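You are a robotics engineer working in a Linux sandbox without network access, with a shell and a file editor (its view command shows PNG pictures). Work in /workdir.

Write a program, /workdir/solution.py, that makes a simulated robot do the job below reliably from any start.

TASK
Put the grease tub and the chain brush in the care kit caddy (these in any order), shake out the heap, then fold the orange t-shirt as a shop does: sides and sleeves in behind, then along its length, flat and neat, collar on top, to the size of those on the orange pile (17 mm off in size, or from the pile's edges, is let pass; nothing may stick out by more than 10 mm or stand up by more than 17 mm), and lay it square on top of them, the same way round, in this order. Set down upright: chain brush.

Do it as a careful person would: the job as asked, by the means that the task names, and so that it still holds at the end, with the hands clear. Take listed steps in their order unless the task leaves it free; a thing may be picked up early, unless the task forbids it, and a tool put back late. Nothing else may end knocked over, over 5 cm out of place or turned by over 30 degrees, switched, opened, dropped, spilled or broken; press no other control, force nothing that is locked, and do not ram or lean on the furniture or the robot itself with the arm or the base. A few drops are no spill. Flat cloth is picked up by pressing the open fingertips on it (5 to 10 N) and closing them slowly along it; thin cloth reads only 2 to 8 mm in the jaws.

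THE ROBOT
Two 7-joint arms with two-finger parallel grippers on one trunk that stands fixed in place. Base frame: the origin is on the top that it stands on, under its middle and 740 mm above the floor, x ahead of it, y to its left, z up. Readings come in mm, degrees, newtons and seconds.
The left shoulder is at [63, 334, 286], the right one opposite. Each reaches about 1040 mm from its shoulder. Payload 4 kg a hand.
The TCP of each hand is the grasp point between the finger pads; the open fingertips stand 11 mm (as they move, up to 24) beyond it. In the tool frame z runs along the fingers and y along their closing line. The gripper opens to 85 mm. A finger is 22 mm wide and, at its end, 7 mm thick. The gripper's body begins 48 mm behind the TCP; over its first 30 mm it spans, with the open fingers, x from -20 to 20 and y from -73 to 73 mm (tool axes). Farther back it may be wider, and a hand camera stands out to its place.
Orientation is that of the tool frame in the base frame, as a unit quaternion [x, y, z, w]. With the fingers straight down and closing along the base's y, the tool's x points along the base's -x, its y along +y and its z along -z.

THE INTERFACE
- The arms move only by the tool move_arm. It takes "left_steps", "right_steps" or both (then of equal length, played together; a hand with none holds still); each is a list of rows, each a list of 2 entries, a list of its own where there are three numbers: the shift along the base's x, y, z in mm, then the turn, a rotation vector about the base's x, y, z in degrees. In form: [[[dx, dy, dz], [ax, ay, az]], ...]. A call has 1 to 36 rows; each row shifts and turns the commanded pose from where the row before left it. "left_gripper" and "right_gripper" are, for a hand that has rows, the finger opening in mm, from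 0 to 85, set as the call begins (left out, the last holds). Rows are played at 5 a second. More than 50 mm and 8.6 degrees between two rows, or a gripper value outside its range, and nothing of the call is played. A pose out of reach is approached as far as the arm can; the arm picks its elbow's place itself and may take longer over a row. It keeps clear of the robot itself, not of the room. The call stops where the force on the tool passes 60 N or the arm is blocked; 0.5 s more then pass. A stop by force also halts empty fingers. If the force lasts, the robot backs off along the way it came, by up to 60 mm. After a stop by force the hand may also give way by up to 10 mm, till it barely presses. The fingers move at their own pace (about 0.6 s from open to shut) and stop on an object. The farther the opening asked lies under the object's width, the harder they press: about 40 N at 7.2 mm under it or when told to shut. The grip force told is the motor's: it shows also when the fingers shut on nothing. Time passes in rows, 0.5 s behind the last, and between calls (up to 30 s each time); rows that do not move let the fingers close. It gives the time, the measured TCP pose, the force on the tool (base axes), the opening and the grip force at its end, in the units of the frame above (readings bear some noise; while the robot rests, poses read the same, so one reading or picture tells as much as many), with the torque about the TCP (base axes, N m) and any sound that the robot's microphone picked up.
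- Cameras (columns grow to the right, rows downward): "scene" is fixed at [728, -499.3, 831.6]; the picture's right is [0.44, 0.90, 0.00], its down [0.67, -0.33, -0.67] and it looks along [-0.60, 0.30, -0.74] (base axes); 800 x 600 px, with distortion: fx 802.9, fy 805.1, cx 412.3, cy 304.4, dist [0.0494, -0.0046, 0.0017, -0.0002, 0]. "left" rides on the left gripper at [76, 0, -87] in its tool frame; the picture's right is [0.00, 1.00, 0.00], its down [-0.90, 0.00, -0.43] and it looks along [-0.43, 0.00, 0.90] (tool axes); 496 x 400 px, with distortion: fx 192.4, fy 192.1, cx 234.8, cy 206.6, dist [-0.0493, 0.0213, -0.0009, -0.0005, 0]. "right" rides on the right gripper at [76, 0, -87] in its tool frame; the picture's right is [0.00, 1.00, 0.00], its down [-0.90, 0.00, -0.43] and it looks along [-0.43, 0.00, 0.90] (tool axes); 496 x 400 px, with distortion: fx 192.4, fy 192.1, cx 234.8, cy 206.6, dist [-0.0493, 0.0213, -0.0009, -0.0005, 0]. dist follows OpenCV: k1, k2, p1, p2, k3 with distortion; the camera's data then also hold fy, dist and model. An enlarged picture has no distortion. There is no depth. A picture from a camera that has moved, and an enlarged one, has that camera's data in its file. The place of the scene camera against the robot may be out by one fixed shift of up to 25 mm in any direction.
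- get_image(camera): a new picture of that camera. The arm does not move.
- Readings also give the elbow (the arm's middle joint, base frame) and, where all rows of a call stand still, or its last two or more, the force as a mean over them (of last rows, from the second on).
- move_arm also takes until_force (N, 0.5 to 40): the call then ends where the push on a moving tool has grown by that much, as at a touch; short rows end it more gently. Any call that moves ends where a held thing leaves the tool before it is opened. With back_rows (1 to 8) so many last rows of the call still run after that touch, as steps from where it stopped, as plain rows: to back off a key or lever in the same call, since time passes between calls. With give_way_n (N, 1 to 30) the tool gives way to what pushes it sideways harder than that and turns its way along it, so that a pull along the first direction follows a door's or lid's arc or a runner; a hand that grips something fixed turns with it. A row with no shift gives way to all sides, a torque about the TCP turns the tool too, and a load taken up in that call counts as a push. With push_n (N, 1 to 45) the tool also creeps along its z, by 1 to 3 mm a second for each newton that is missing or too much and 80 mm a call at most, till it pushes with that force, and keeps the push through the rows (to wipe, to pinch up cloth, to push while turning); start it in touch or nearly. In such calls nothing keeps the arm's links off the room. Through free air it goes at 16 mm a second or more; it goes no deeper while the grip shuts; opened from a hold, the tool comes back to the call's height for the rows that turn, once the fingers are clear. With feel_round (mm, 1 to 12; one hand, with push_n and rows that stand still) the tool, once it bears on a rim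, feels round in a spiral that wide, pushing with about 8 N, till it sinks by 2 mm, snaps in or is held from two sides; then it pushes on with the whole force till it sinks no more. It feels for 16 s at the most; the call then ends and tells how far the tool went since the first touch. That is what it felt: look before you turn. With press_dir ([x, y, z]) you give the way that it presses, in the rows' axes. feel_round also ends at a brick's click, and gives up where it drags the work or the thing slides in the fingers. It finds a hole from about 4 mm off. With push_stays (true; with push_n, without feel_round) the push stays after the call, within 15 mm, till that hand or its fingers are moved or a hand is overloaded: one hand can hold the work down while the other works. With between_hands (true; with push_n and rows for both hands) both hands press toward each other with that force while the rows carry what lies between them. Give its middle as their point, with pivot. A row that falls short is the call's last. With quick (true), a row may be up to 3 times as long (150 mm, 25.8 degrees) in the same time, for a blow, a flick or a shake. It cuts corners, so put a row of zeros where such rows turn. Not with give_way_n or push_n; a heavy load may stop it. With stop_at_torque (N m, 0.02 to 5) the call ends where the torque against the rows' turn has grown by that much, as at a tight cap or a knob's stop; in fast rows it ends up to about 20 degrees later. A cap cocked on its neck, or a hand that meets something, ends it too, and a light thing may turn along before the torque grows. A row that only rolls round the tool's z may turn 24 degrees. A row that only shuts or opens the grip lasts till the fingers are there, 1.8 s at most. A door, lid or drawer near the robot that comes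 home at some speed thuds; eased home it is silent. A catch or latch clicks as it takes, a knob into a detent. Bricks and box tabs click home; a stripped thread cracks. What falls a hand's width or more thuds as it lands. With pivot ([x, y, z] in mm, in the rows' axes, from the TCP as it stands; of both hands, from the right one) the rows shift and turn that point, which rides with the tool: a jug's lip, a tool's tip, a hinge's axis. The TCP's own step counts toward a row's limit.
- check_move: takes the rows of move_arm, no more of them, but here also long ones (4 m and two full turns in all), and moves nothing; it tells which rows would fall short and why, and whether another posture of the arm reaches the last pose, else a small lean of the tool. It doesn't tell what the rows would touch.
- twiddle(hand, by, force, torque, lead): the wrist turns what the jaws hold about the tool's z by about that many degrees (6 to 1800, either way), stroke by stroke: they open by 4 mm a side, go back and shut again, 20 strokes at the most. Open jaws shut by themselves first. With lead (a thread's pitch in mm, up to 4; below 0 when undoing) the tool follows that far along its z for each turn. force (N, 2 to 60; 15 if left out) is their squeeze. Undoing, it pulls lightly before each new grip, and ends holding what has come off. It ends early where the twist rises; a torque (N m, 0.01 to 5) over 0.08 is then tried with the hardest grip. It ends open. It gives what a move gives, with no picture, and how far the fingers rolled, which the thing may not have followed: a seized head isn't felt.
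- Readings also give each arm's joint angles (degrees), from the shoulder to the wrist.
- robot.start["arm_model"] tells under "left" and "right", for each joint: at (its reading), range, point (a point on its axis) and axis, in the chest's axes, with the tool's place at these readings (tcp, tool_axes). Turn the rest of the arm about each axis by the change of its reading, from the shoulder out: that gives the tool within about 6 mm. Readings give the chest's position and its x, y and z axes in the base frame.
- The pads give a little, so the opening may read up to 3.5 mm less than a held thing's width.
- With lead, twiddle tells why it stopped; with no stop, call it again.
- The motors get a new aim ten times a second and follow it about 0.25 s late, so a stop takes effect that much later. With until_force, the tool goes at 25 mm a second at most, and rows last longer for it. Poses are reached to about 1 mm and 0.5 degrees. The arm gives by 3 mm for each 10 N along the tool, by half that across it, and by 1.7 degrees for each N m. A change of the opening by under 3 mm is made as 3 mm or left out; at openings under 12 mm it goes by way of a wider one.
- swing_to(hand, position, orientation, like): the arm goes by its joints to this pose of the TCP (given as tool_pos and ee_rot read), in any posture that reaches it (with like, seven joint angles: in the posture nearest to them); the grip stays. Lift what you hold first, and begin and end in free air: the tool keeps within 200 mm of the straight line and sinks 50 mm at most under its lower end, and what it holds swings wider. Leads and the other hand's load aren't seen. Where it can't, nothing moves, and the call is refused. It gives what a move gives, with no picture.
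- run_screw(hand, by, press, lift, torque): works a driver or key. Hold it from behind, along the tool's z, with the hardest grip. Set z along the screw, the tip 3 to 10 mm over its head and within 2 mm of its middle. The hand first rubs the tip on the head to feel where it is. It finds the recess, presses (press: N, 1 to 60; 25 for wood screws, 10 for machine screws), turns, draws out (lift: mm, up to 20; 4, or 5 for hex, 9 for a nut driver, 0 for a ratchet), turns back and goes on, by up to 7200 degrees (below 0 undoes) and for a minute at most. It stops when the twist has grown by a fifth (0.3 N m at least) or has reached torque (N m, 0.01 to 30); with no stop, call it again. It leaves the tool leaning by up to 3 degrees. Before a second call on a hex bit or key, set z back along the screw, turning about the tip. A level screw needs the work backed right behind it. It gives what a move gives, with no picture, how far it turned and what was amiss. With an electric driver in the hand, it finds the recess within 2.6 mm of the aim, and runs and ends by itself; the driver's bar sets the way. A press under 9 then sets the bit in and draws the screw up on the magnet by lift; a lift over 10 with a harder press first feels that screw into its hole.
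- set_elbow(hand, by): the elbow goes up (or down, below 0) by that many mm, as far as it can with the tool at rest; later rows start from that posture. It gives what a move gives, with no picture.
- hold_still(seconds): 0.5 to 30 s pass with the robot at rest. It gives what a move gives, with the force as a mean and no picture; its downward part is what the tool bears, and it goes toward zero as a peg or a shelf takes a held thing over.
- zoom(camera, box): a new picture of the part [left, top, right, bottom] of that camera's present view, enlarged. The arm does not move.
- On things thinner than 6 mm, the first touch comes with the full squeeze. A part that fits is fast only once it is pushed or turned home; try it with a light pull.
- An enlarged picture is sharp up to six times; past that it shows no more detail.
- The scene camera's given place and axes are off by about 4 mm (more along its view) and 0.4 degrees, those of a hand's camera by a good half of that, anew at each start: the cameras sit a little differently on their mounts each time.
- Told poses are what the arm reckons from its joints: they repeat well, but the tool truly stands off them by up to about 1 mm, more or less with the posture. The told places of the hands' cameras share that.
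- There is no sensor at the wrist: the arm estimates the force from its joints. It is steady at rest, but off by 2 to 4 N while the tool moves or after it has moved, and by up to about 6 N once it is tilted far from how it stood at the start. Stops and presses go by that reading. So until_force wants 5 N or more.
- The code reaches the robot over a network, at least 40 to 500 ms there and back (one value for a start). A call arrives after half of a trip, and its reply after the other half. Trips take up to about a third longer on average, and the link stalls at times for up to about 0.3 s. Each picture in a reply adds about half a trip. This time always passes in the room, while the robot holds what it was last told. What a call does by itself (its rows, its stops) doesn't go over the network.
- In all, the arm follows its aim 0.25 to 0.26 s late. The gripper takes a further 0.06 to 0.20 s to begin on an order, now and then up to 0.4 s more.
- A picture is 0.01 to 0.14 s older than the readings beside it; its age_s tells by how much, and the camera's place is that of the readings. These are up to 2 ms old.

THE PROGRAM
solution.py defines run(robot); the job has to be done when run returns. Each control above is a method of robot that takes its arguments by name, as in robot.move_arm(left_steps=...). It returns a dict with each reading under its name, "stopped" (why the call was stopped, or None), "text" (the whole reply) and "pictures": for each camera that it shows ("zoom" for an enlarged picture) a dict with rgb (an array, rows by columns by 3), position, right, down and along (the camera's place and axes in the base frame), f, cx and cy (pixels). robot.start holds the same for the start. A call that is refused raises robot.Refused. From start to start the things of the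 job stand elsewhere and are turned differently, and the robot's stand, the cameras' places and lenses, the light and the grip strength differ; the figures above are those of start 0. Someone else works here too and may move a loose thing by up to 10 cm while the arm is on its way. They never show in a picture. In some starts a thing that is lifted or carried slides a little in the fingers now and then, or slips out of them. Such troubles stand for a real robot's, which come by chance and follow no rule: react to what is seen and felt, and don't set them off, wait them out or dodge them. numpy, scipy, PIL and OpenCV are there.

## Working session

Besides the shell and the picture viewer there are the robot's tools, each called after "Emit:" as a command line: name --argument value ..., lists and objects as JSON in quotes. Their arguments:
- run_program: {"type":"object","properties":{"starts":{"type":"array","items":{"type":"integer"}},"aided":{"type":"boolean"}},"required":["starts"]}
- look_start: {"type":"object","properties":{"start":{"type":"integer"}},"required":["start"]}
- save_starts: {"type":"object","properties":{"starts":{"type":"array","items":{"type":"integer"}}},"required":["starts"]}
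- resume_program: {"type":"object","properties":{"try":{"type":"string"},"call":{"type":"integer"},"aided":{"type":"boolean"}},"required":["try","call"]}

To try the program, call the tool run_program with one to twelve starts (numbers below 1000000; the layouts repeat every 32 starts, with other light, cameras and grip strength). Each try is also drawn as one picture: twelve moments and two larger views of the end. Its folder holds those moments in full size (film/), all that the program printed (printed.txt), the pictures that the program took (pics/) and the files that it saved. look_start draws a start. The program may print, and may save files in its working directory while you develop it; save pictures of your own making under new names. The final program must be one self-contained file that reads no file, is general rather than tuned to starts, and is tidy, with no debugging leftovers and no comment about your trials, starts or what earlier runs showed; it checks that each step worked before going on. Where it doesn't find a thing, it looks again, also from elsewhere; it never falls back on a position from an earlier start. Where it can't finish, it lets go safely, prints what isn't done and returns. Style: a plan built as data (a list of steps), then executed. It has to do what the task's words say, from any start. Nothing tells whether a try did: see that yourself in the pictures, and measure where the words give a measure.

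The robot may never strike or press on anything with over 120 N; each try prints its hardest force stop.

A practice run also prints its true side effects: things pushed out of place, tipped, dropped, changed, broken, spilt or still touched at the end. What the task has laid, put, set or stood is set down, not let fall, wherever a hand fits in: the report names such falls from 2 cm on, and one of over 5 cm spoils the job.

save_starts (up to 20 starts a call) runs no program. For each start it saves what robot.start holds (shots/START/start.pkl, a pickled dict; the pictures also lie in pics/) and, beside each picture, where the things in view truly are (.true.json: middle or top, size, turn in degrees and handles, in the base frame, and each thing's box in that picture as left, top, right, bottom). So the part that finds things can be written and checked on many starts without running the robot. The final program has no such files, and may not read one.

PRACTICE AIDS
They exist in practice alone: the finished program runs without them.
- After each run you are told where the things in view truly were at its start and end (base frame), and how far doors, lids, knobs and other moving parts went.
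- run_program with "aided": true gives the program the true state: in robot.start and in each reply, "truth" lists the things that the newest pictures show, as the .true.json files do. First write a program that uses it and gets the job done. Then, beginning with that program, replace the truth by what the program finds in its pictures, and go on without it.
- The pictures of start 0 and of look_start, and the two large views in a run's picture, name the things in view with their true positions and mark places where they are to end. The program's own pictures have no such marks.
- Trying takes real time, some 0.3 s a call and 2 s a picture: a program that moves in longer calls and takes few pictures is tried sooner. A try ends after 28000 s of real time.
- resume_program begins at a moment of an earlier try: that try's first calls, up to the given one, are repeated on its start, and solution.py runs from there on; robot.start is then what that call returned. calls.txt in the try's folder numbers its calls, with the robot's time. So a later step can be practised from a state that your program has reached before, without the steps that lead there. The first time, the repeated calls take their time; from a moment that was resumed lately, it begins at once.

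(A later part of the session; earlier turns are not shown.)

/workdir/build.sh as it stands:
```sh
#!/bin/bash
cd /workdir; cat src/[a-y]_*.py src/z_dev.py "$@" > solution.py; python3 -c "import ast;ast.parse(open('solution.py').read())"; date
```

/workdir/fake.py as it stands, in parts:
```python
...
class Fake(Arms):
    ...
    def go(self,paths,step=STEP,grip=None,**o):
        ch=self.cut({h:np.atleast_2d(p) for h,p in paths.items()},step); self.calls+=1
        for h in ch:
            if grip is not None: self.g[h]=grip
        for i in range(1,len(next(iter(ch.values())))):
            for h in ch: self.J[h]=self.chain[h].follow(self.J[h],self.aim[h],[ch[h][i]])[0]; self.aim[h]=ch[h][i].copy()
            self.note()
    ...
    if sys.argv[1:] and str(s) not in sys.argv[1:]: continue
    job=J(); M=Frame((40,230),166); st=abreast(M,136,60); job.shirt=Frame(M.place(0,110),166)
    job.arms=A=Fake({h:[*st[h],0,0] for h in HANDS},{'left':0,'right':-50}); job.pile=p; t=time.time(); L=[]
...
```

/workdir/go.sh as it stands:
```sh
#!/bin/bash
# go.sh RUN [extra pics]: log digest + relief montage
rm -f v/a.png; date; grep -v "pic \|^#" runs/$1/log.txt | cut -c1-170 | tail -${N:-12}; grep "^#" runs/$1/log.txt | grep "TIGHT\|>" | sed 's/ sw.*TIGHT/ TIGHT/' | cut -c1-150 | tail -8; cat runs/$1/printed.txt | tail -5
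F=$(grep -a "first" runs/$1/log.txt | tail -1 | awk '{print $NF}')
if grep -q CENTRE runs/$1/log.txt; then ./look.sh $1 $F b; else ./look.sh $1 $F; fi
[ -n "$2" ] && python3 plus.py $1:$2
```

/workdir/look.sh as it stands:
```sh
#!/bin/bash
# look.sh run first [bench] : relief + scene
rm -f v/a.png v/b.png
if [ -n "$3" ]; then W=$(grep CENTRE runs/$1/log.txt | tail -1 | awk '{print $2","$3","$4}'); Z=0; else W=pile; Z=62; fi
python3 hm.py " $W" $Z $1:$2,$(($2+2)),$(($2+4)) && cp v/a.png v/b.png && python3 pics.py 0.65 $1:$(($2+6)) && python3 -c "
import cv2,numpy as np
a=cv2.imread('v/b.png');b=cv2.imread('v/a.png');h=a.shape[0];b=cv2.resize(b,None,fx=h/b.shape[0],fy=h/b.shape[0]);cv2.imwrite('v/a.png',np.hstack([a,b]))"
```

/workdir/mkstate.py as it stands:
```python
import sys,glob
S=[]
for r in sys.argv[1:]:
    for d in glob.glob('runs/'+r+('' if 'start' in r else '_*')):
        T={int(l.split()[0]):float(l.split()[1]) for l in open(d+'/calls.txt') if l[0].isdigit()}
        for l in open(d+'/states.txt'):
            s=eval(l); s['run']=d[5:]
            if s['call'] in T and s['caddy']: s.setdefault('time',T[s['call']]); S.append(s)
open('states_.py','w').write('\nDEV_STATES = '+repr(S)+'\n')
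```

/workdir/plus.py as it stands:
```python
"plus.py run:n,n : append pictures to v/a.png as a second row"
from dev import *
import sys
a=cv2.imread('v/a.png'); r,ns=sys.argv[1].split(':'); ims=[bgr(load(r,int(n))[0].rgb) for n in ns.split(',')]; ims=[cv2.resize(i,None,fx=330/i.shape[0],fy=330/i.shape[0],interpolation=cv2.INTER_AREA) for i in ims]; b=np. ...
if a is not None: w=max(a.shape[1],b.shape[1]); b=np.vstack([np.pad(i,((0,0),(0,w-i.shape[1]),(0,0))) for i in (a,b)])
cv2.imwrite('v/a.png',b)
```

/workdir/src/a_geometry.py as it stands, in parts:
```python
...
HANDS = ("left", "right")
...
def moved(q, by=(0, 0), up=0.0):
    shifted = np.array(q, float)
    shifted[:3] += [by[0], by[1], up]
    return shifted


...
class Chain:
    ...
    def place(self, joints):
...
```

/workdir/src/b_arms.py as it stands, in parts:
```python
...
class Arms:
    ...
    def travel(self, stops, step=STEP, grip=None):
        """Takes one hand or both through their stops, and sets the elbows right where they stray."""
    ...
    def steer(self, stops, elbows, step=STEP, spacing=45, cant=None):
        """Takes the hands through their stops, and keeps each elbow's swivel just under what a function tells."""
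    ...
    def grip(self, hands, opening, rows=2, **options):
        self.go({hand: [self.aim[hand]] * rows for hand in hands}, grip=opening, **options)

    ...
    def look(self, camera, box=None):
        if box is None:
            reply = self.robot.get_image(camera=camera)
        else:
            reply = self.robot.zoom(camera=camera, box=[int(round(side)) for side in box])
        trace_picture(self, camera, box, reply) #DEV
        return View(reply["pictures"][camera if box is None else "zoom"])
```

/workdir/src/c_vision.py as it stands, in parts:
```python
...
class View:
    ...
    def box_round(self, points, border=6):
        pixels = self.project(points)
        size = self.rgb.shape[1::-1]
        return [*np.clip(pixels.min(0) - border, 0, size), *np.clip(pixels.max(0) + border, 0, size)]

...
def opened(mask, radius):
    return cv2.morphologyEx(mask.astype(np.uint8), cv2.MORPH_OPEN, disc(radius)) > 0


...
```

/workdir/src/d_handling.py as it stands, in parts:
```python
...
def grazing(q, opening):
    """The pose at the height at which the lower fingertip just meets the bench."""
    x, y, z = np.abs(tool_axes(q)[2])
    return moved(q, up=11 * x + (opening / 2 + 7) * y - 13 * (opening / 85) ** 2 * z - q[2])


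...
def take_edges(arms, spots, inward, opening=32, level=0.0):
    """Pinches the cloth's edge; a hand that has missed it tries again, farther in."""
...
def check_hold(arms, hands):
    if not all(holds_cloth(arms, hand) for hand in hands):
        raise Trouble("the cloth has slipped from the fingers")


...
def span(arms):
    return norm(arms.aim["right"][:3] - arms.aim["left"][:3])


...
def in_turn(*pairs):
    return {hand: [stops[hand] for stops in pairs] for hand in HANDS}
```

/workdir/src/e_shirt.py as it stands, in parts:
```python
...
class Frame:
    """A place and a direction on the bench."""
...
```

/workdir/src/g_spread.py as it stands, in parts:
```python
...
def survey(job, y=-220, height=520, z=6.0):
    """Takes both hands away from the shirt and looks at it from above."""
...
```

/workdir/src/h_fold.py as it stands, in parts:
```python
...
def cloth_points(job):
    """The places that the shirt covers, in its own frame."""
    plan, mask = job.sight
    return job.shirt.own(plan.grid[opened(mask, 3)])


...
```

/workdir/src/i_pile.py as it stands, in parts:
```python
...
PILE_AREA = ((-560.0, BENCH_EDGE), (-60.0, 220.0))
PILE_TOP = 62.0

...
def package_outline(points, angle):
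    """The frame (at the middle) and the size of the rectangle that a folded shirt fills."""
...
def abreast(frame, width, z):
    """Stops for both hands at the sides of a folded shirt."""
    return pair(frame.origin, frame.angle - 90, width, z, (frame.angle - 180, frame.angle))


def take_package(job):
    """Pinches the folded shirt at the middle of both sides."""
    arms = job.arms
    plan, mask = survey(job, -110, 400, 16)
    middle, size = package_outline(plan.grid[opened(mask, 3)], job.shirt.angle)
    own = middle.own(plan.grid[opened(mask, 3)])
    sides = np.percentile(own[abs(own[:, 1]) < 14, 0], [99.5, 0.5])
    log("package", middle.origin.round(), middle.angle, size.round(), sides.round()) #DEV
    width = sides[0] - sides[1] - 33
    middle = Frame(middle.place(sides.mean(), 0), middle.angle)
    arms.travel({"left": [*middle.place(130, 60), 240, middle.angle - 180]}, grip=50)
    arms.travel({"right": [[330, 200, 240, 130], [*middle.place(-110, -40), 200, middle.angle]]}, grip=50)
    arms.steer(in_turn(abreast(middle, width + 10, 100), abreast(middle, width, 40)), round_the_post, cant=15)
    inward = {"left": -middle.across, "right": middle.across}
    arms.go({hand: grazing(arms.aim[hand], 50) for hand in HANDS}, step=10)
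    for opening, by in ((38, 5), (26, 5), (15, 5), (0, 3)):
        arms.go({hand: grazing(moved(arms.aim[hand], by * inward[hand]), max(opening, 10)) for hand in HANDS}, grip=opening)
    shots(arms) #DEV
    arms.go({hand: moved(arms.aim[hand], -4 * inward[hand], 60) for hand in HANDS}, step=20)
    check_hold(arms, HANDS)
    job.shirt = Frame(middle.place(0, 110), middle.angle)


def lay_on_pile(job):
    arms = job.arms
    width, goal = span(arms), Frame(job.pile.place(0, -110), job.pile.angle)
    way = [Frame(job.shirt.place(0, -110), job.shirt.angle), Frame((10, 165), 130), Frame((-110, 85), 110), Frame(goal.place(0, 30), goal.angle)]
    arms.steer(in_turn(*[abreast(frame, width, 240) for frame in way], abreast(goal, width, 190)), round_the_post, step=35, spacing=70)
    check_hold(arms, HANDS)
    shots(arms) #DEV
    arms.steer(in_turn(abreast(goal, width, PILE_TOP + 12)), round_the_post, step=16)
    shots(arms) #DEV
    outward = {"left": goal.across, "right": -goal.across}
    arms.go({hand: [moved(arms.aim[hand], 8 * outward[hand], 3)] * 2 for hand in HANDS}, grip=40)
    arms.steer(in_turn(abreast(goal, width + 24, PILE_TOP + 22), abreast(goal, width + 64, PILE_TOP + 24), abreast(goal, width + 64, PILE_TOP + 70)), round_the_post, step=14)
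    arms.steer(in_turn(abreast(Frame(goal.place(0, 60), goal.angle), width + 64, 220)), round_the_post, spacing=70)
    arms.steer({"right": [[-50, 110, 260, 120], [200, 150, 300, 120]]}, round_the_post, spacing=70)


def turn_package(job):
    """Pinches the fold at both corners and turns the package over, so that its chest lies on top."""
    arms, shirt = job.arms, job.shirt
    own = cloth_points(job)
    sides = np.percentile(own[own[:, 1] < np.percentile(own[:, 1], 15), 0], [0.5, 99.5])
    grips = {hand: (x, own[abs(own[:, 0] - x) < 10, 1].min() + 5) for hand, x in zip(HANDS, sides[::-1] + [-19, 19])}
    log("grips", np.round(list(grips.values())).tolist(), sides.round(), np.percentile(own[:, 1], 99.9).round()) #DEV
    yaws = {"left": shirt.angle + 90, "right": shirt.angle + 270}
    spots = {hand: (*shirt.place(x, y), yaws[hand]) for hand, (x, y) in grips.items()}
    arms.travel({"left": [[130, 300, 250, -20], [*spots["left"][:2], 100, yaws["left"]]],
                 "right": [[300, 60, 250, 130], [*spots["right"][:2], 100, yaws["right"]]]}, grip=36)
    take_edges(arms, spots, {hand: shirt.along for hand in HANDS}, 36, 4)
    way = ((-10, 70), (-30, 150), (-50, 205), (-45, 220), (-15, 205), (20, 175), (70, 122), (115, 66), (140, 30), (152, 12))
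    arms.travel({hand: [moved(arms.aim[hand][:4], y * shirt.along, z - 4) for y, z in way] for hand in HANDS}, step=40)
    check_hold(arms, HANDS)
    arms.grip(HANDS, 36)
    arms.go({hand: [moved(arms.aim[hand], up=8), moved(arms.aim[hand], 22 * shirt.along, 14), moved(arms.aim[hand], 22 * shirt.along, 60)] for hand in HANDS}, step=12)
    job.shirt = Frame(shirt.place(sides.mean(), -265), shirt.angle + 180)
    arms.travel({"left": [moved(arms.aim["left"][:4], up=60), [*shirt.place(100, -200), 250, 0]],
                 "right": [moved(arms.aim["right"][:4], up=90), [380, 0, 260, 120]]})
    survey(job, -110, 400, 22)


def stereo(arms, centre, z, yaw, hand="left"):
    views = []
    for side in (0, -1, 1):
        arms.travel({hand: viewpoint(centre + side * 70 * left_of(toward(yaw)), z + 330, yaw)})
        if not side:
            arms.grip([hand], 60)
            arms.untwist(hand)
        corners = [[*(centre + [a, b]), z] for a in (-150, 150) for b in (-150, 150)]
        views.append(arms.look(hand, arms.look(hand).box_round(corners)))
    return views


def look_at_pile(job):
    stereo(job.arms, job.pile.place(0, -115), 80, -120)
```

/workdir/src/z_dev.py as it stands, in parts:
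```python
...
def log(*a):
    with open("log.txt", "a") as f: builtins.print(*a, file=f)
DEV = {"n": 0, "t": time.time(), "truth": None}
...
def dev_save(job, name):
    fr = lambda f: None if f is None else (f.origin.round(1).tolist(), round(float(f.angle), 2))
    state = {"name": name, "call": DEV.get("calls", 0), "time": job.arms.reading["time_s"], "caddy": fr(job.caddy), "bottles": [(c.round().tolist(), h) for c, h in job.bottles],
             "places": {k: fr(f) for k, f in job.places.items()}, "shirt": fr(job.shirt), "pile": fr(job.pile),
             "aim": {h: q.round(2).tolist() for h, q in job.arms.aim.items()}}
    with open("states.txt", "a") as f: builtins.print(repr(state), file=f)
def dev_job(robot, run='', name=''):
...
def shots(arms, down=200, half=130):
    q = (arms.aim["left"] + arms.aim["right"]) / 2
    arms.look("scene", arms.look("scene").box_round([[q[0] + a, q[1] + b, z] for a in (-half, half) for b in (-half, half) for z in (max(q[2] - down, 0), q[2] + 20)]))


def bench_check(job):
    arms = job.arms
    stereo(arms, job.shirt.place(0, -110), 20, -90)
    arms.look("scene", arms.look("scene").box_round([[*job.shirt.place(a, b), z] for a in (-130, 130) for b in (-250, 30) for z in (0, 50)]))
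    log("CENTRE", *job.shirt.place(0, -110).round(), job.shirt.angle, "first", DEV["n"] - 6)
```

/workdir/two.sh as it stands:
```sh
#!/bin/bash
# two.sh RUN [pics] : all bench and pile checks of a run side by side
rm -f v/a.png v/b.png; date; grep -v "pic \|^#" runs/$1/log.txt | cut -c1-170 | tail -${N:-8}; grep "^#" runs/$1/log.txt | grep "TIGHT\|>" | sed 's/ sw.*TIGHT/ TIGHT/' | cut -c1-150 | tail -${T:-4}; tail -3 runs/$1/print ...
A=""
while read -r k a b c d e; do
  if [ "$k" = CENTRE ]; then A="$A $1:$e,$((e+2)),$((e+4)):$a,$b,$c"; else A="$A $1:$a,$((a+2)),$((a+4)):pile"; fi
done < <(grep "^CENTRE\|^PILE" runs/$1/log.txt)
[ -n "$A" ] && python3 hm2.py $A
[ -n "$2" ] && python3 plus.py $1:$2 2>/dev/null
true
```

Emit:
resume_program --try "030_start9" --call 86 --aided true

```text
start 9: the program ran to its end; ended at 252 s after 44 calls; force stops 0; side effects: club tee is still touched; picture: runs/046_start9/film.png
truly, at the start (base frame, mm): grease tub middle [285.0, -294.0, 19.0], turned -27.0 degrees; care kit caddy top [304.0, -471.0, 4.0], turned -45.0 degrees; chain brush middle [216.0, -347.0, 18.0], turned -57.0 degrees; orange t-shirt middle [384.0, -10.0, 22.0], its own corners (two of the hem, then the upper outer ends) [[329.0, -1.0, 3.0], [391.0, -8.0, 2.0], [376.0, -80.0, 1.0], [412.0, 110.0, 2.0]], the middle of its top edge [442.0, -7.0, 2.0], 22% lying open; care kit caddy middle [334.0, -441.0, 11.0], turned -45.0 degrees; wash bottle middle [364.0, -206.0, 49.0], turned -45.0 degrees; yellow polishing cloth middle [517.0, -226.0, 16.0], its own corners [[541.0, -240.0, 1.0], [475.0, -301.0, 1.0], [583.0, -285.0, 48.0], [618.0, -148.0, 1.0]], 27% lying open; oil bottle middle [320.0, -250.0, 44.0], turned -45.0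 degrees
truly, at the end (base frame, mm): grease tub middle [354.0, -462.0, 23.0], turned -27.0 degrees; care kit caddy top [304.0, -471.0, 4.0], turned -45.0 degrees; chain brush middle [270.0, -468.0, 22.0], turned -56.0 degrees; orange t-shirt middle [210.0, 109.0, 136.0], its own corners (two of the hem, then the upper outer ends) [[125.0, 163.0, 101.0], [194.0, 213.0, 111.0], [245.0, 97.0, 109.0], [213.0, 121.0, 120.0]], the middle of its top edge [146.0, 196.0, 140.0], 23% lying open; wash bottle middle [364.0, -206.0, 49.0], turned -45.0 degrees; oil bottle middle [320.0, -250.0, 44.0], turned -45.0 degrees; folded orange t-shirt middle [-222.0, 226.0, 52.0], turned -61.0 degrees; folded orange t-shirt middle [-210.0, 226.0, 31.0], turned -60.0 degrees; folded orange t-shirt middle [-220.0, 229.0, 10.0], turned -63.0 degrees
```

```bash
cd /workdir && ./two.sh 046_start9 4,12,16,18 2>&1 | tail -20;  grep "^#" runs/046_start9/log.txt | grep -v "pic\|elbow\|swing" | tail -18 | cut -c1-90
```

```text
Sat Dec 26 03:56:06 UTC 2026
resumed 030_start9 fold the shirt along its length 86 183.6
grips [[72.0, -26.0], [-72.0, -29.0]] [ 93. -93.] -4.0 -440.0
CENTRE 76.0 223.0 166.41 first 6
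package [ 57. 231.] 166.91 [195. 200.] [101. -98.]
#98 l  8 r  9 t207.3 [-21, 319, 71, 77, -12, -3] e1.2 F [-2, -2, 0] gap 34.3  TIGHT {'wall': (9, 2)}
#117 elbow right by -100 sw -6 -> -65 want -61 [ 30.  57. -80.  71.  56.  92.  23.] 237.7 [ 1.1 -1.   0.4  0.3 -0.3  0. ]  []
046_start9:6,8,10 1.7s pct 5,25,50,75,95,99.5 [ 8. 17. 23. 35. 44. 48.]
#118 l  7 r  5 t240.5 [37, 149, 40, -13, 0, 0] e0.4 F [-1, 1, -1] gap 50.5  sw2 q 70 23 -3
#118 r  7 r  5 t240.5 [75, 312, 40, 167, -7, -11] e1.1 F [1, -2, 2] gap 50.2  sw-69 q 32 7
#119 l  5 r  6 t242.1 [39, 151, 1, -13, 0, 1] e5.9 F [0, 5, 16] gap 53.5  sw0 q 74 31 0 14
#119 r  5 r  6 t242.1 [75, 311, 4, 167, -7, -11] e1.2 F [0, -4, 7] gap 50.5  sw-70 q 32 77
#120 l  1 r  8 t243.4 [40, 155, 0, -13, 0, 0] e3.3 F [1, 1, 10] gap 39.9  sw1 q 71 31 -1 1
#120 r  1 r  8 t243.4 [74, 306, 5, 167, -7, -11] e1.1 F [-1, -1, 5] gap 38.9  sw-70 q 32 7
#121 l  1 r  9 t244.7 [41, 159, 2, -13, 0, 0] e3.0 F [1, 0, 10] gap 28.7  sw1 q 70 31 -1 1
#121 r  1 r  9 t244.7 [73, 301, 6, 167, -7, -11] e2.5 F [1, -1, 7] gap 26.4  sw-70 q 32 76
#122 l  1 r 10 t245.9 [42, 163, 4, -13, 0, 0] e5.2 F [1, -2, 14] gap 18.5  sw2 q 68 30 -2 
#122 r  1 r 10 t245.9 [71, 296, 7, 167, -7, -11] e4.0 F [1, -3, 11] gap 14.5  sw-69 q 32 7
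#123 l  1 r 11 t247.2 [43, 165, 7, -13, 1, 0] e7.7 F [-1, -3, 18] gap 5.3  sw1 q 68 29 -1 
#123 r  1 r 11 t247.2 [71, 294, 9, 167, -7, -11] e5.5 F [1, -1, 12] gap 8.2  sw-69 q 32 76
#126 l  3 r  9 t248.8 [41, 163, 60, -13, 0, 0] e0.4 F [0, -1, -2] gap 5.3  sw2 q 65 19 -5 
#126 r  3 r  9 t248.8 [72, 297, 62, 167, -7, -11] e1.1 F [0, 0, 0] gap 7.3  sw-70 q 31 72 
#127 l  4 r  9 t250.2 [41, 163, 150, -13, 0, 0] e0.5 F [-1, 0, -2] gap 5.3  sw1 q 62 5 -8 
#127 r  4 r  9 t250.2 [71, 297, 153, 167, -7, -11] e0.9 F [0, -1, 0] gap 7.3  sw-70 q 32 6
#128 l  6 r 13 t251.9 [41, 163, 150, -13, 0, 0] e0.5 F [0, 0, -3] gap 5.3  sw1 q 62 5 -8 1
#128 r  6 r 13 t251.9 [71, 297, 152, 167, -7, -11] e1.1 F [0, -1, 0] gap 7.3  sw-70 q 32 6
```

View /workdir/v/a.png

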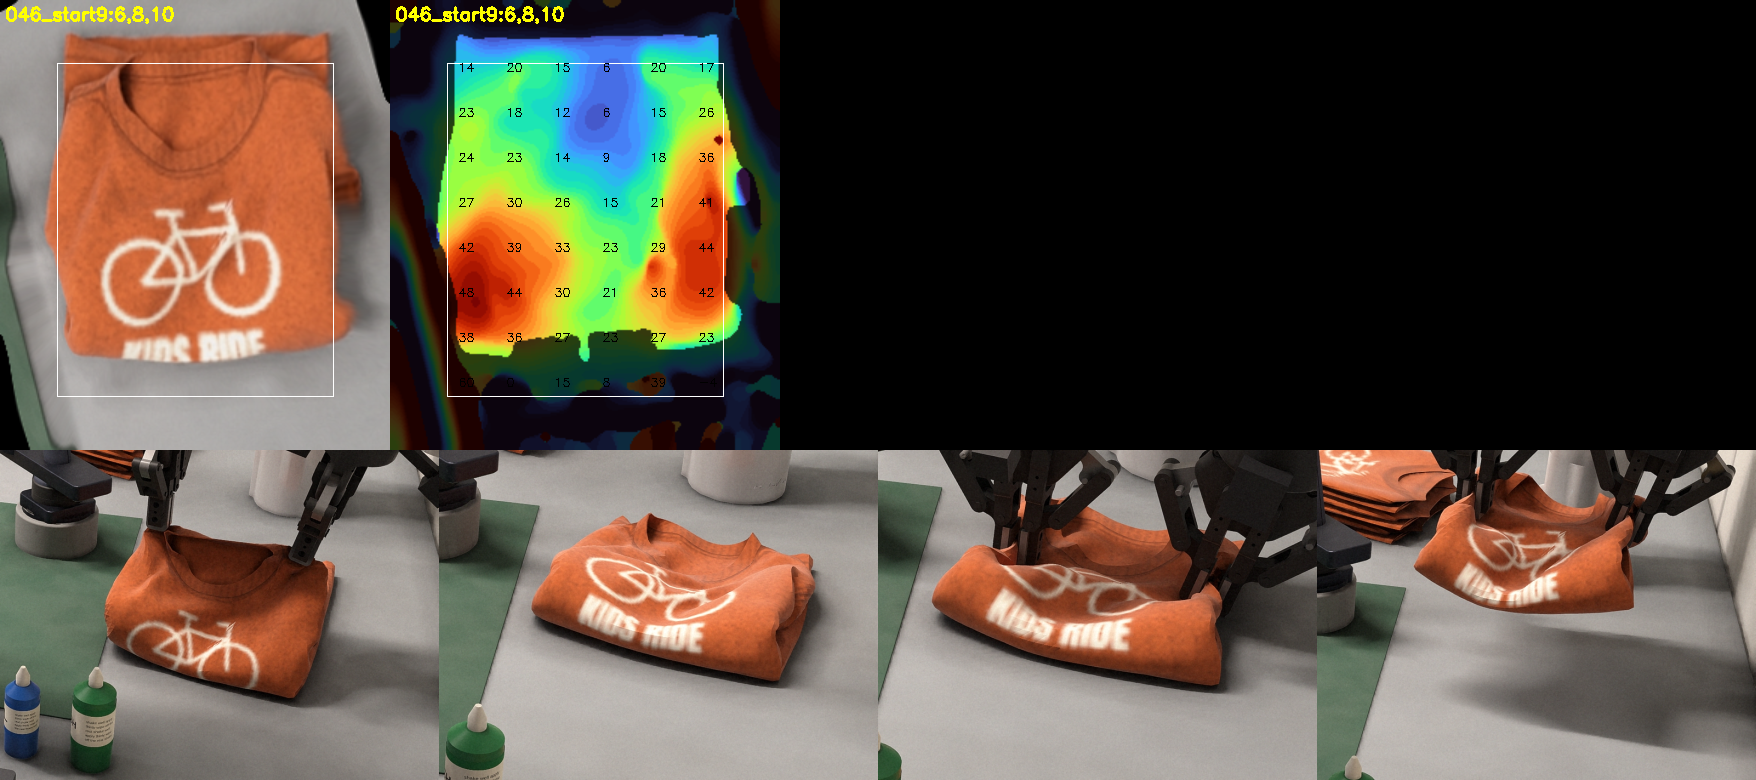

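```bash
cd /workdir && python3 - <<'EOF'
s=open('src/i_pile.py').read()
a=s.index("def turn_package("); b=s.index("def stereo(")
s=s[:a]+'''def turn_package(job):
    """Pinches the fold at both corners and turns the package over, so that its chest lies on top."""
    arms, shirt = job.arms, job.shirt
    own = cloth_points(job)
    sides = np.percentile(own[own[:, 1] < np.percentile(own[:, 1], 15), 0], [99.5, 0.5])
    grips = {hand: (x, own[abs(own[:, 0] - x) < 10, 1].min() + 8) for hand, x in zip(HANDS, sides + [-20, 20])}
    log("grips", np.round(list(grips.values())).tolist(), sides.round(), np.percentile(own[:, 1], 99.9).round()) #DEV
    yaws = {"left": shirt.angle + 90, "right": shirt.angle + 270}
    spots = {hand: (*shirt.place(x, y), yaws[hand]) for hand, (x, y) in grips.items()}
    arms.travel({"left": [[130, 300, 250, -20], [*spots["left"][:2], 100, yaws["left"]]],
                 "right": [[300, 60, 250, 130], [*spots["right"][:2], 100, yaws["right"]]]}, grip=38)
    take_edges(arms, spots, {hand: shirt.along for hand in HANDS}, 38, 1)

    def hands(*way):
        return {hand: [[*shirt.place(x, y + by), z, yaws[hand]] for by, z in way] for hand, (x, y) in grips.items()}

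    arms.travel(hands((-15, 50), (-60, 125), (-85, 165), (-70, 178), (-20, 180), (40, 160), (100, 120), (150, 72), (180, 36), (195, 16)), step=35)
    check_hold(arms, HANDS)
    arms.grip(HANDS, 36)
    arms.travel(hands((197, 22), (222, 24), (222, 70)), step=12)
    job.shirt = Frame(shirt.place(sides.mean(), -235), shirt.angle + 180)
    arms.travel({"left": [moved(arms.aim["left"][:4], up=60), [*shirt.place(100, -200), 250, 0]],
                 "right": [moved(arms.aim["right"][:4], up=90), [380, 0, 260, 120]]})


'''+s[b:]
open('src/i_pile.py','w').write(s)
EOF
cat > ex24.py <<'EOF'


def run(robot):
    job = dev_job(robot, "030_start9", "lay the shirt on"); arms = job.arms
    job.pile = Frame((-290, 106), 74.7)
    survey(job, -110, 400, 15)
    turn_package(job)
    dev_save(job, "folded")
    bench_check(job)
EOF
./build.sh states_.py ex24.py
```

```text
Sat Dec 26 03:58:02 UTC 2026
```

Emit:
resume_program --try "030_start9" --call 104 --aided true

```text
start 9: the program ran to its end; ended at 267 s after 22 calls; force stops 0; side effects: none; picture: runs/047_start9/film.png
truly, at the start (base frame, mm): grease tub middle [285.0, -294.0, 19.0], turned -27.0 degrees; care kit caddy top [304.0, -471.0, 4.0], turned -45.0 degrees; chain brush middle [216.0, -347.0, 18.0], turned -57.0 degrees; orange t-shirt middle [384.0, -10.0, 22.0], its own corners (two of the hem, then the upper outer ends) [[329.0, -1.0, 3.0], [391.0, -8.0, 2.0], [376.0, -80.0, 1.0], [412.0, 110.0, 2.0]], the middle of its top edge [442.0, -7.0, 2.0], 22% lying open; care kit caddy middle [334.0, -441.0, 11.0], turned -45.0 degrees; wash bottle middle [364.0, -206.0, 49.0], turned -45.0 degrees; yellow polishing cloth middle [517.0, -226.0, 16.0], its own corners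 [[541.0, -240.0, 1.0], [475.0, -301.0, 1.0], [583.0, -285.0, 48.0], [618.0, -148.0, 1.0]], 27% lying open; oil bottle middle [320.0, -250.0, 44.0], turned -45.0 degrees
truly, at the end (base frame, mm): grease tub middle [354.0, -462.0, 23.0], turned -27.0 degrees; care kit caddy top [304.0, -471.0, 4.0], turned -45.0 degrees; chain brush middle [270.0, -468.0, 22.0], turned -56.0 degrees; orange t-shirt middle [314.0, -74.0, 15.0], its own corners (two of the hem, then the upper outer ends) [[233.0, -59.0, 6.0], [302.0, 17.0, 5.0], [288.0, -40.0, 5.0], [270.0, -25.0, 25.0]], the middle of its top edge [264.0, 3.0, 3.0], 29% lying open; oil bottle middle [320.0, -250.0, 44.0], turned -45.0 degrees; wash bottle middle [364.0, -206.0, 49.0], turned -45.0 degrees; bottle cap middle [177.0, -392.0, 10.0], turned -45.0 degrees; care kit caddy middle [334.0, -441.0, 11.0], turned -45.0 degrees; yellow polishing cloth middle [517.0, -226.0, 16.0], its own corners [[541.0, -240.0, 1.0], [475.0, -301.0, 1.0], [583.0, -285.0, 48.0], [618.0, -148.0, 1.0]], 27% lying open; bottle cap middle [144.0, -426.0, 10.0], turned -45.0 degrees
```

```bash
cd /workdir && ./go.sh 047_start9 2>&1 | tail -8; grep -o "gap [0-9.]*" runs/047_start9/log.txt | uniq | tr '\n' ' ' | sed 's/gap //g'
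```

```text
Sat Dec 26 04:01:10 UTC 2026
resumed 030_start9 lay the shirt on the pile 104 229.3
grips [[76.0, -215.0], [-71.0, -208.0]] [ 96. -91.] -3.0
CENTRE 247.0 188.0 166.41 first 4
#113 r  9 r 10 t253.3 [365, 84, 70, 256, 15, -9] e0.5 F [0, -1, 1] gap 36.3  TIGHT {'things': (6, 5)}
047_start9:4,6,8 1.7s pct 5,25,50,75,95,99.5 [16. 22. 28. 29. 34. 38.]
29.7 30.4 37.6 38.3 38.9 40.3 5.6 5.9 4.3 36.3 60.4 
```

View /workdir/v/a.png

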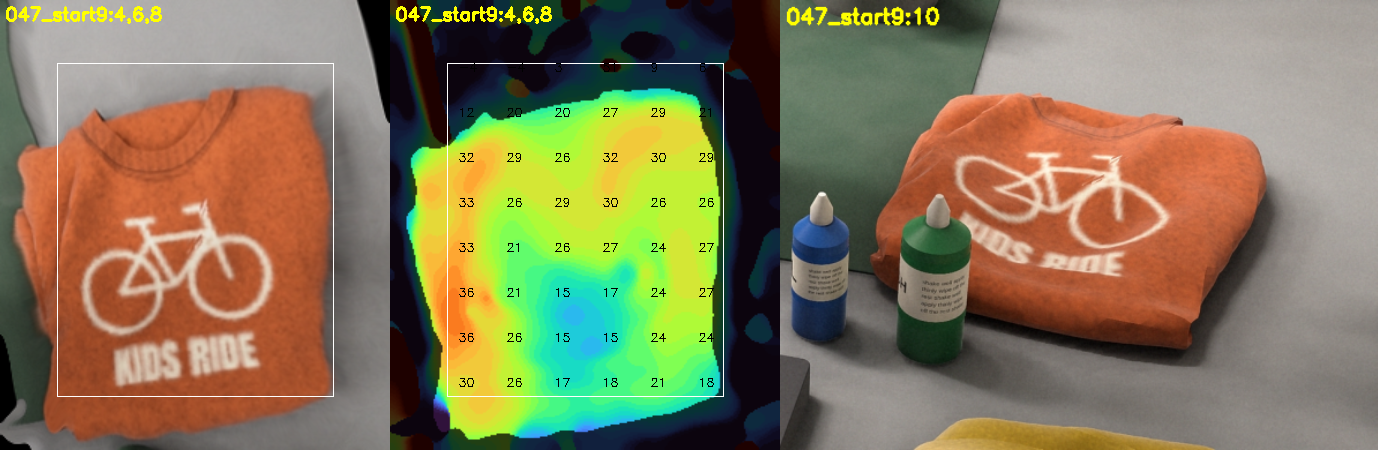

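```bash
cd /workdir && python3 - <<'EOF'
s=open('src/i_pile.py').read()
s=s.replace("hands((-15, 50), (-60, 125), (-85, 165), (-70, 178), (-20, 180), (40, 160), (100, 120), (150, 72), (180, 36), (195, 16)), step=35","hands((-15, 50), (-60, 125), (-90, 180), (-80, 208), (-45, 208), (-5, 180), (55, 130), (110, 76), (140, 40), (160, 16)), step=35")
s=s.replace("hands((197, 22), (222, 24), (222, 70))","hands((162, 22), (186, 24), (186, 70))").replace("sides.mean(), -235)","sides.mean(), -262)")
open('src/i_pile.py','w').write(s)
EOF
cat > ex24.py <<'EOF'


def run(robot):
    job = dev_job(robot, "030_start9", "lay the shirt on"); arms = job.arms
    job.pile = Frame((-290, 106), 74.7)
    survey(job, -110, 400, 15)
    turn_package(job)
    bench_check(job)
    dev_save(job, "folded")
    take_package(job)
    dev_save(job, "held")
    lay_on_pile(job)
    dev_save(job, "laid")
    look_at_pile(job)
    arms.look("scene", arms.look("scene").box_round([[*job.pile.place(a, b), z] for a in (-130, 130) for b in (-250, 30) for z in (0, 110)]))
    log("PILE", DEV["n"] - 6)
EOF
./build.sh states_.py ex24.py
```

```text
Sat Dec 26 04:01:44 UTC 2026
```

Emit:
resume_program --try "030_start9" --call 104 --aided true

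```text
start 9: the program ran to its end; ended at 343 s after 78 calls; force stops 0; side effects: none; picture: runs/048_start9/film.png
truly, at the start (base frame, mm): grease tub middle [285.0, -294.0, 19.0], turned -27.0 degrees; care kit caddy top [304.0, -471.0, 4.0], turned -45.0 degrees; chain brush middle [216.0, -347.0, 18.0], turned -57.0 degrees; orange t-shirt middle [384.0, -10.0, 22.0], its own corners (two of the hem, then the upper outer ends) [[329.0, -1.0, 3.0], [391.0, -8.0, 2.0], [376.0, -80.0, 1.0], [412.0, 110.0, 2.0]], the middle of its top edge [442.0, -7.0, 2.0], 22% lying open; care kit caddy middle [334.0, -441.0, 11.0], turned -45.0 degrees; wash bottle middle [364.0, -206.0, 49.0], turned -45.0 degrees; yellow polishing cloth middle [517.0, -226.0, 16.0], its own corners [[541.0, -240.0, 1.0], [475.0, -301.0, 1.0], [583.0, -285.0, 48.0], [618.0, -148.0, 1.0]], 27% lying open; oil bottle middle [320.0, -250.0, 44.0], turned -45.0 degrees
truly, at the end (base frame, mm): grease tub middle [354.0, -462.0, 23.0], turned -27.0 degrees; care kit caddy top [304.0, -471.0, 4.0], turned -45.0 degrees; chain brush middle [270.0, -468.0, 22.0], turned -56.0 degrees; orange t-shirt middle [-227.0, 216.0, 79.0], its own corners (two of the hem, then the upper outer ends) [[-223.0, 304.0, 68.0], [-152.0, 192.0, 70.0], [-191.0, 237.0, 67.0], [-176.0, 267.0, 76.0]], the middle of its top edge [-129.0, 276.0, 64.0], 28% lying open; folded orange t-shirt middle [-222.0, 226.0, 52.0], turned -61.0 degrees; folded orange t-shirt middle [-210.0, 226.0, 31.0], turned -60.0 degrees; folded orange t-shirt middle [-220.0, 229.0, 10.0], turned -63.0 degrees; wash bottle middle [364.0, -206.0, 49.0], turned -45.0 degrees; oil bottle middle [320.0, -250.0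, 44.0], turned -45.0 degrees
```

```bash
cd /workdir && ./two.sh 048_start9 14,16,18,26 2>&1 | grep -v elbow | tail -12; grep -o "gap [0-9.]*" runs/048_start9/log.txt | uniq | tr '\n' ' ' | sed 's/gap //g'; grep "^#" runs/048_start9/log.txt | grep -B1 "gap 3[89]" | tail -4 | cut -c1-90
```

```text
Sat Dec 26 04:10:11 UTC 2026
resumed 030_start9 lay the shirt on the pile 104 229.3
grips [[76.0, -215.0], [-71.0, -208.0]] [ 96. -91.] -4.0
CENTRE 221.0 194.0 166.41 first 4
package [234. 182.] 170.41 [197. 230.] [102. -99.]
PILE 20
048_start9:4,6,8 1.7s pct 5,25,50,75,95,99.5 [ 5. 17. 24. 29. 35. 38.]
048_start9:20,22,24 1.3s pct 5,25,50,75,95,99.5 [10. 22. 28. 32. 41. 46.]
29.7 30.4 37.6 38.3 38.9 40.3 5.9 5.3 4.3 36.0 36.3 36.0 36.3 36.0 36.3 36.0 60.1 36.3 50.2 50.5 50.2 50.5 50.2 50.5 50.8 50.5 38.9 36.3 26.1 25.1 14.5 15.5 7.6 8.2 6.9 7.9 6.9 7.9 6.9 7.6 6.9 7.6 6.9 7.3 6.9 7.3 6.9 7.3 6.9 7.6 39.9 40.3 39.9 40.3 39.9 40.3 39.9 60.1 #166 l  4 r  2 t329.2 [-402, 84, 220, -105, 0, 0] e0.8 F [-2, 0, -2] gap 39.9  sw2 q 139 3
--
#170 r  6 r  2 t336.0 [201, 150, 300, 120, 0, 0] e0.8 F [-2, -1, 1] gap 40.3  sw-31 q -2 2
#171 l  4 r  1 t337.6 [-298, 33, 299, -120, 0, 0] e0.8 F [-2, -1, -2] gap 39.9  sw-4 q 131
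```

View /workdir/v/a.png

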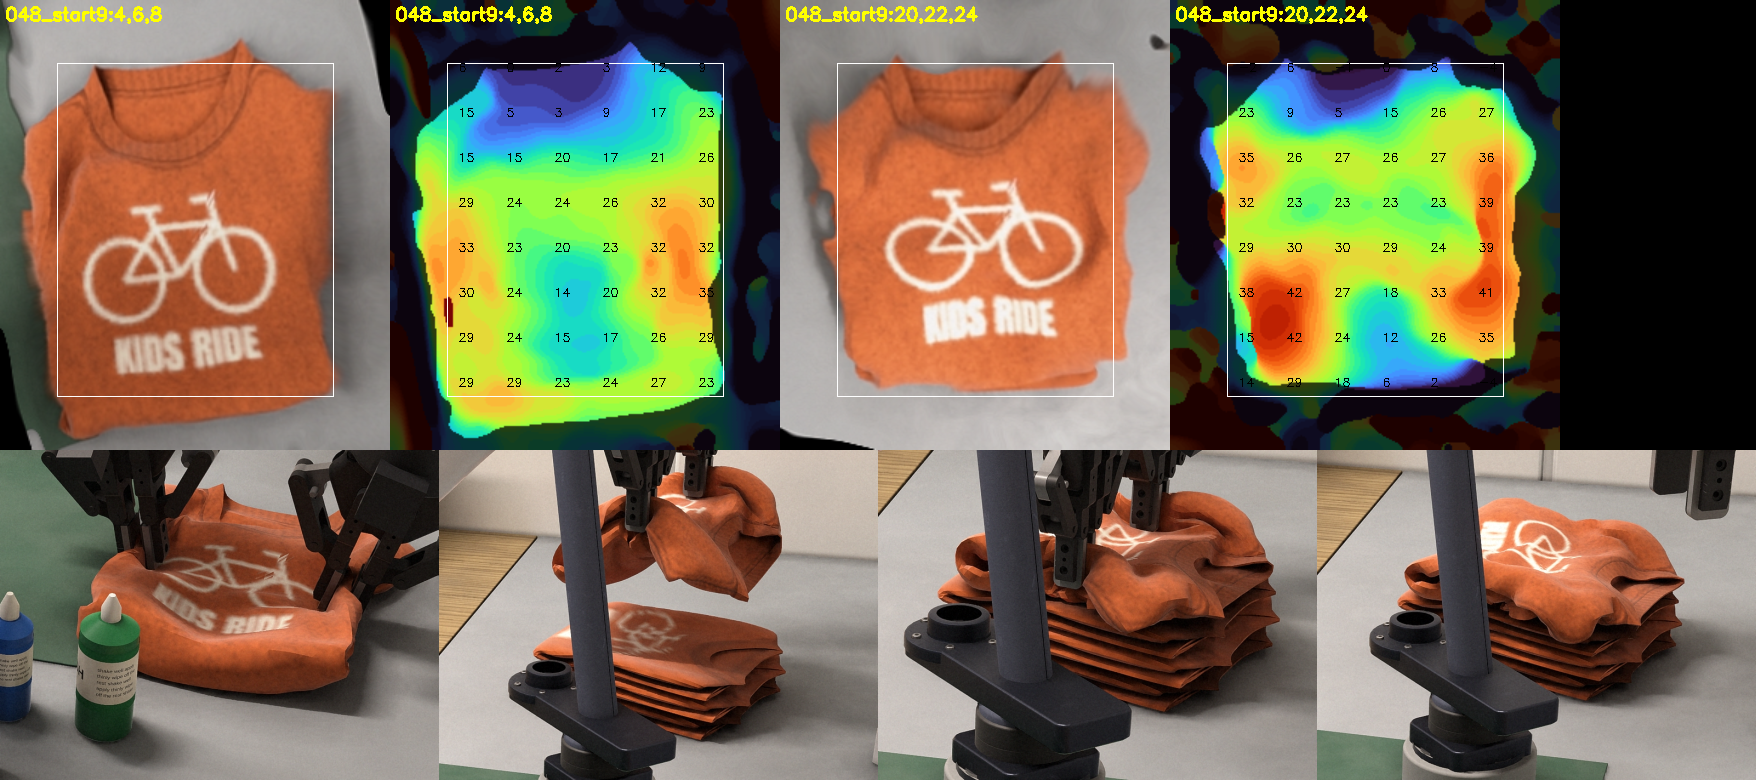

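```bash
cd /workdir && python3 mkstate.py 030 048 && python3 - <<'EOF'
s=open('src/i_pile.py').read()
a=s.index("def take_package("); b=s.index("def turn_package(")
s=s[:a]+'''def take_package(job):
    """Pinches the folded shirt at both sides, just under its shoulders."""
    arms = job.arms
    plan, mask = survey(job, -110, 400, 16)
    middle, size = package_outline(plan.grid[opened(mask, 3)], job.shirt.angle)
    own = middle.own(plan.grid[opened(mask, 3)])
    sides = np.percentile(own[abs(own[:, 1] - GRIP_AHEAD) < 14, 0], [99.5, 0.5])
    log("package", middle.origin.round(), middle.angle, size.round(), sides.round()) #DEV
    width = sides[0] - sides[1] - 29
    line = Frame(middle.place(sides.mean(), GRIP_AHEAD), middle.angle)
    arms.travel({"left": [*line.place(130, 60), 240, line.angle - 180]}, grip=44)
    arms.travel({"right": [[330, 200, 240, 130], [*line.place(-110, -40), 200, line.angle]]}, grip=44)
    arms.steer(in_turn(abreast(line, width + 10, 100), abreast(line, width, 40)), round_the_post, cant=15)
    inward = {"left": -line.across, "right": line.across}
    arms.go({hand: grazing(arms.aim[hand], 44) for hand in HANDS}, step=10)
    for opening, by in ((30, 6), (16, 6), (0, 4)):
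        arms.go({hand: grazing(moved(arms.aim[hand], by * inward[hand]), max(opening, 10)) for hand in HANDS}, grip=opening)
    shots(arms) #DEV
    arms.go({hand: moved(arms.aim[hand], -4 * inward[hand] - 15 * line.along, 60) for hand in HANDS}, step=20)
    check_hold(arms, HANDS)
    job.shirt = line


def lay_on_pile(job):
    arms = job.arms
    width, goal = span(arms), Frame(job.pile.place(0, GRIP_AHEAD - 110), job.pile.angle)

    def over_pile(*way):
        return in_turn(*[abreast(Frame(goal.place(0, y), goal.angle), width + wider, PILE_TOP + z) for y, z, wider in way])

    way = [Frame(job.shirt.place(0, -20), job.shirt.angle), Frame((10, 165), 130), Frame((-110, 85), 110), goal]
    arms.steer(in_turn(*[abreast(frame, width, 240) for frame in way]), round_the_post, step=35, spacing=70)
    arms.steer(over_pile((-75, 150, 0)), round_the_post, step=25)
    check_hold(arms, HANDS)
    shots(arms) #DEV
    arms.steer(over_pile((-72, 110, 0), (-50, 70, 0), (-22, 32, 0), (0, 13, 0)), round_the_post, step=16)
    shots(arms) #DEV
    outward = {"left": goal.across, "right": -goal.across}
    arms.go({hand: [moved(arms.aim[hand], 10 * outward[hand], 2)] * 2 for hand in HANDS}, grip=40)
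    arms.steer(over_pile((0, 70, 26), (30, 160, 50)), round_the_post, step=25, spacing=70)
    arms.steer({"right": [[-50, 110, 260, 120], [200, 150, 300, 120]]}, round_the_post, spacing=70)


'''+s[b:]
s=s.replace("PILE_TOP = 62.0","PILE_TOP, GRIP_AHEAD = 62.0, 38.0")
open('src/i_pile.py','w').write(s)
s=open('fake.py').read()
s=s.replace("M=Frame((40,230),166)","M=Frame((200,190),168)").replace("job.shirt=Frame(M.place(0,110),166)","job.shirt=M")
open('fake.py','w').write(s)
EOF
cat > ex25.py <<'EOF'


def run(robot):
    job = dev_job(robot, "048", "folded"); arms = job.arms
    take_package(job)
    dev_save(job, "held")
    lay_on_pile(job)
    dev_save(job, "laid")
    pile_check(job)
EOF
cat >> src/z_dev.py <<'EOF'


def pile_check(job):
    arms = job.arms
    look_at_pile(job)
    arms.look("scene", arms.look("scene").box_round([[*job.pile.place(a, b), z] for a in (-130, 130) for b in (-250, 30) for z in (0, 110)]))
    log("PILE", DEV["n"] - 6)
EOF
./build.sh states_.py ex25.py;  timeout 500 python3 fake.py 17 9 0 8 13 14 18 20 4 2>&1 | cut -c1-330; cut -c1-40 runs/048_start9/states.txt
```

```text
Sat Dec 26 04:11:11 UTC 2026
4 [-249.  -84.] 92 21 0.8s [[[-4, 2], [7, -23]], [[-4, 0], [0, -8]]] {}
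14 [-224.  -62.] 89 22 0.9s [[[0, 0], [4, -17]], [[-4, 0], [2, -3]]] {}
8 [-218.  -49.] 66 23 0.9s [[[-2, 3], [-3, -18]], [[-2, 3], [-10, -22]]] {'r.post':(-1,[-132,-49,77,66,0,-24],-62)}
13 [-277.  -50.] 76 24 0.9s [[[0, 0], [5, -17]], [[-4, 1], [1, -4]]] {}
18 [-234.  -27.] 66 24 1.0s [[[-7, 3], [-5, -12]], [[-7, 3], [0, 0]]] {}
20 [-284.   -5.] 102 18 0.9s [[[-4, -12], [0, 0]], [[-6, -5], [0, 0]]] {}
9 [-318.    3.] 75 22 0.9s [[[-4, 1], [2, -8]], [[-4, 1], [1, -4]]] {}
17 [-208.   10.] 113 18 0.8s [[[-5, -6], [0, 0]], [[-5, -6], [0, 0]]] {}
0 [-376.   34.] 75 21 0.9s [[[0, 0], [8, -2]], [[0, 0], [8, -2]]] {}
{'name': 'folded', 'call': 126, 'time': 
{'name': 'held', 'call': 145, 'time': 30
{'name': 'laid', 'call': 170, 'time': 33
```

Emit:
resume_program --try "048_start9" --call 126 --aided true

```text
start 9: the program ran to its end; ended at 339 s after 53 calls; force stops 0; side effects: none; picture: runs/049_start9/film.png
truly, at the start (base frame, mm): grease tub middle [285.0, -294.0, 19.0], turned -27.0 degrees; care kit caddy top [304.0, -471.0, 4.0], turned -45.0 degrees; chain brush middle [216.0, -347.0, 18.0], turned -57.0 degrees; orange t-shirt middle [384.0, -10.0, 22.0], its own corners (two of the hem, then the upper outer ends) [[329.0, -1.0, 3.0], [391.0, -8.0, 2.0], [376.0, -80.0, 1.0], [412.0, 110.0, 2.0]], the middle of its top edge [442.0, -7.0, 2.0], 22% lying open; care kit caddy middle [334.0, -441.0, 11.0], turned -45.0 degrees; wash bottle middle [364.0, -206.0, 49.0], turned -45.0 degrees; yellow polishing cloth middle [517.0, -226.0, 16.0], its own corners [[541.0, -240.0, 1.0], [475.0, -301.0, 1.0], [583.0, -285.0, 48.0], [618.0, -148.0, 1.0]], 27% lying open; oil bottle middle [320.0, -250.0, 44.0], turned -45.0 degrees
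truly, at the end (base frame, mm): grease tub middle [354.0, -462.0, 23.0], turned -27.0 degrees; care kit caddy top [304.0, -471.0, 4.0], turned -45.0 degrees; chain brush middle [270.0, -468.0, 22.0], turned -56.0 degrees; orange t-shirt middle [-242.0, 227.0, 80.0], its own corners (two of the hem, then the upper outer ends) [[-239.0, 299.0, 68.0], [-136.0, 266.0, 66.0], [-198.0, 142.0, 72.0], [-249.0, 260.0, 67.0]], the middle of its top edge [-154.0, 257.0, 68.0], 30% lying open; folded orange t-shirt middle [-222.0, 226.0, 52.0], turned -61.0 degrees; folded orange t-shirt middle [-210.0, 226.0, 31.0], turned -60.0 degrees; folded orange t-shirt middle [-220.0, 229.0, 10.0], turned -63.0 degrees; wash bottle middle [364.0, -206.0, 49.0], turned -45.0 degrees; oil bottle middle [320.0, -250.0, 44.0], turned -45.0 degrees
```

```bash
cd /workdir && ./two.sh 049_start9 4,6,8,16 2>&1 | grep -v elbow | tail -12; grep -o "gap [0-9.]*" runs/049_start9/log.txt | uniq | tr '\n' ' ' | sed 's/gap //g'
```

```text
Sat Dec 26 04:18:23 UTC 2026
resumed 048_start9 folded 126 266.0
package [234. 182.] 170.91 [196. 230.] [ 101. -103.]
PILE 10
049_start9:10,12,14 1.9s pct 5,25,50,75,95,99.5 [11. 17. 24. 38. 50. 53.]
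60.1 36.3 43.9 44.6 43.9 44.6 43.9 44.6 44.9 30.4 28.4 12.5 15.2 6.9 7.6 5.9 6.9 5.9 6.9 5.9 6.3 5.9 6.3 5.0 6.3 5.0 6.3 5.0 6.3 5.0 6.3 39.9 40.3 39.9 40.3 39.9 40.3 39.9 60.1 
```

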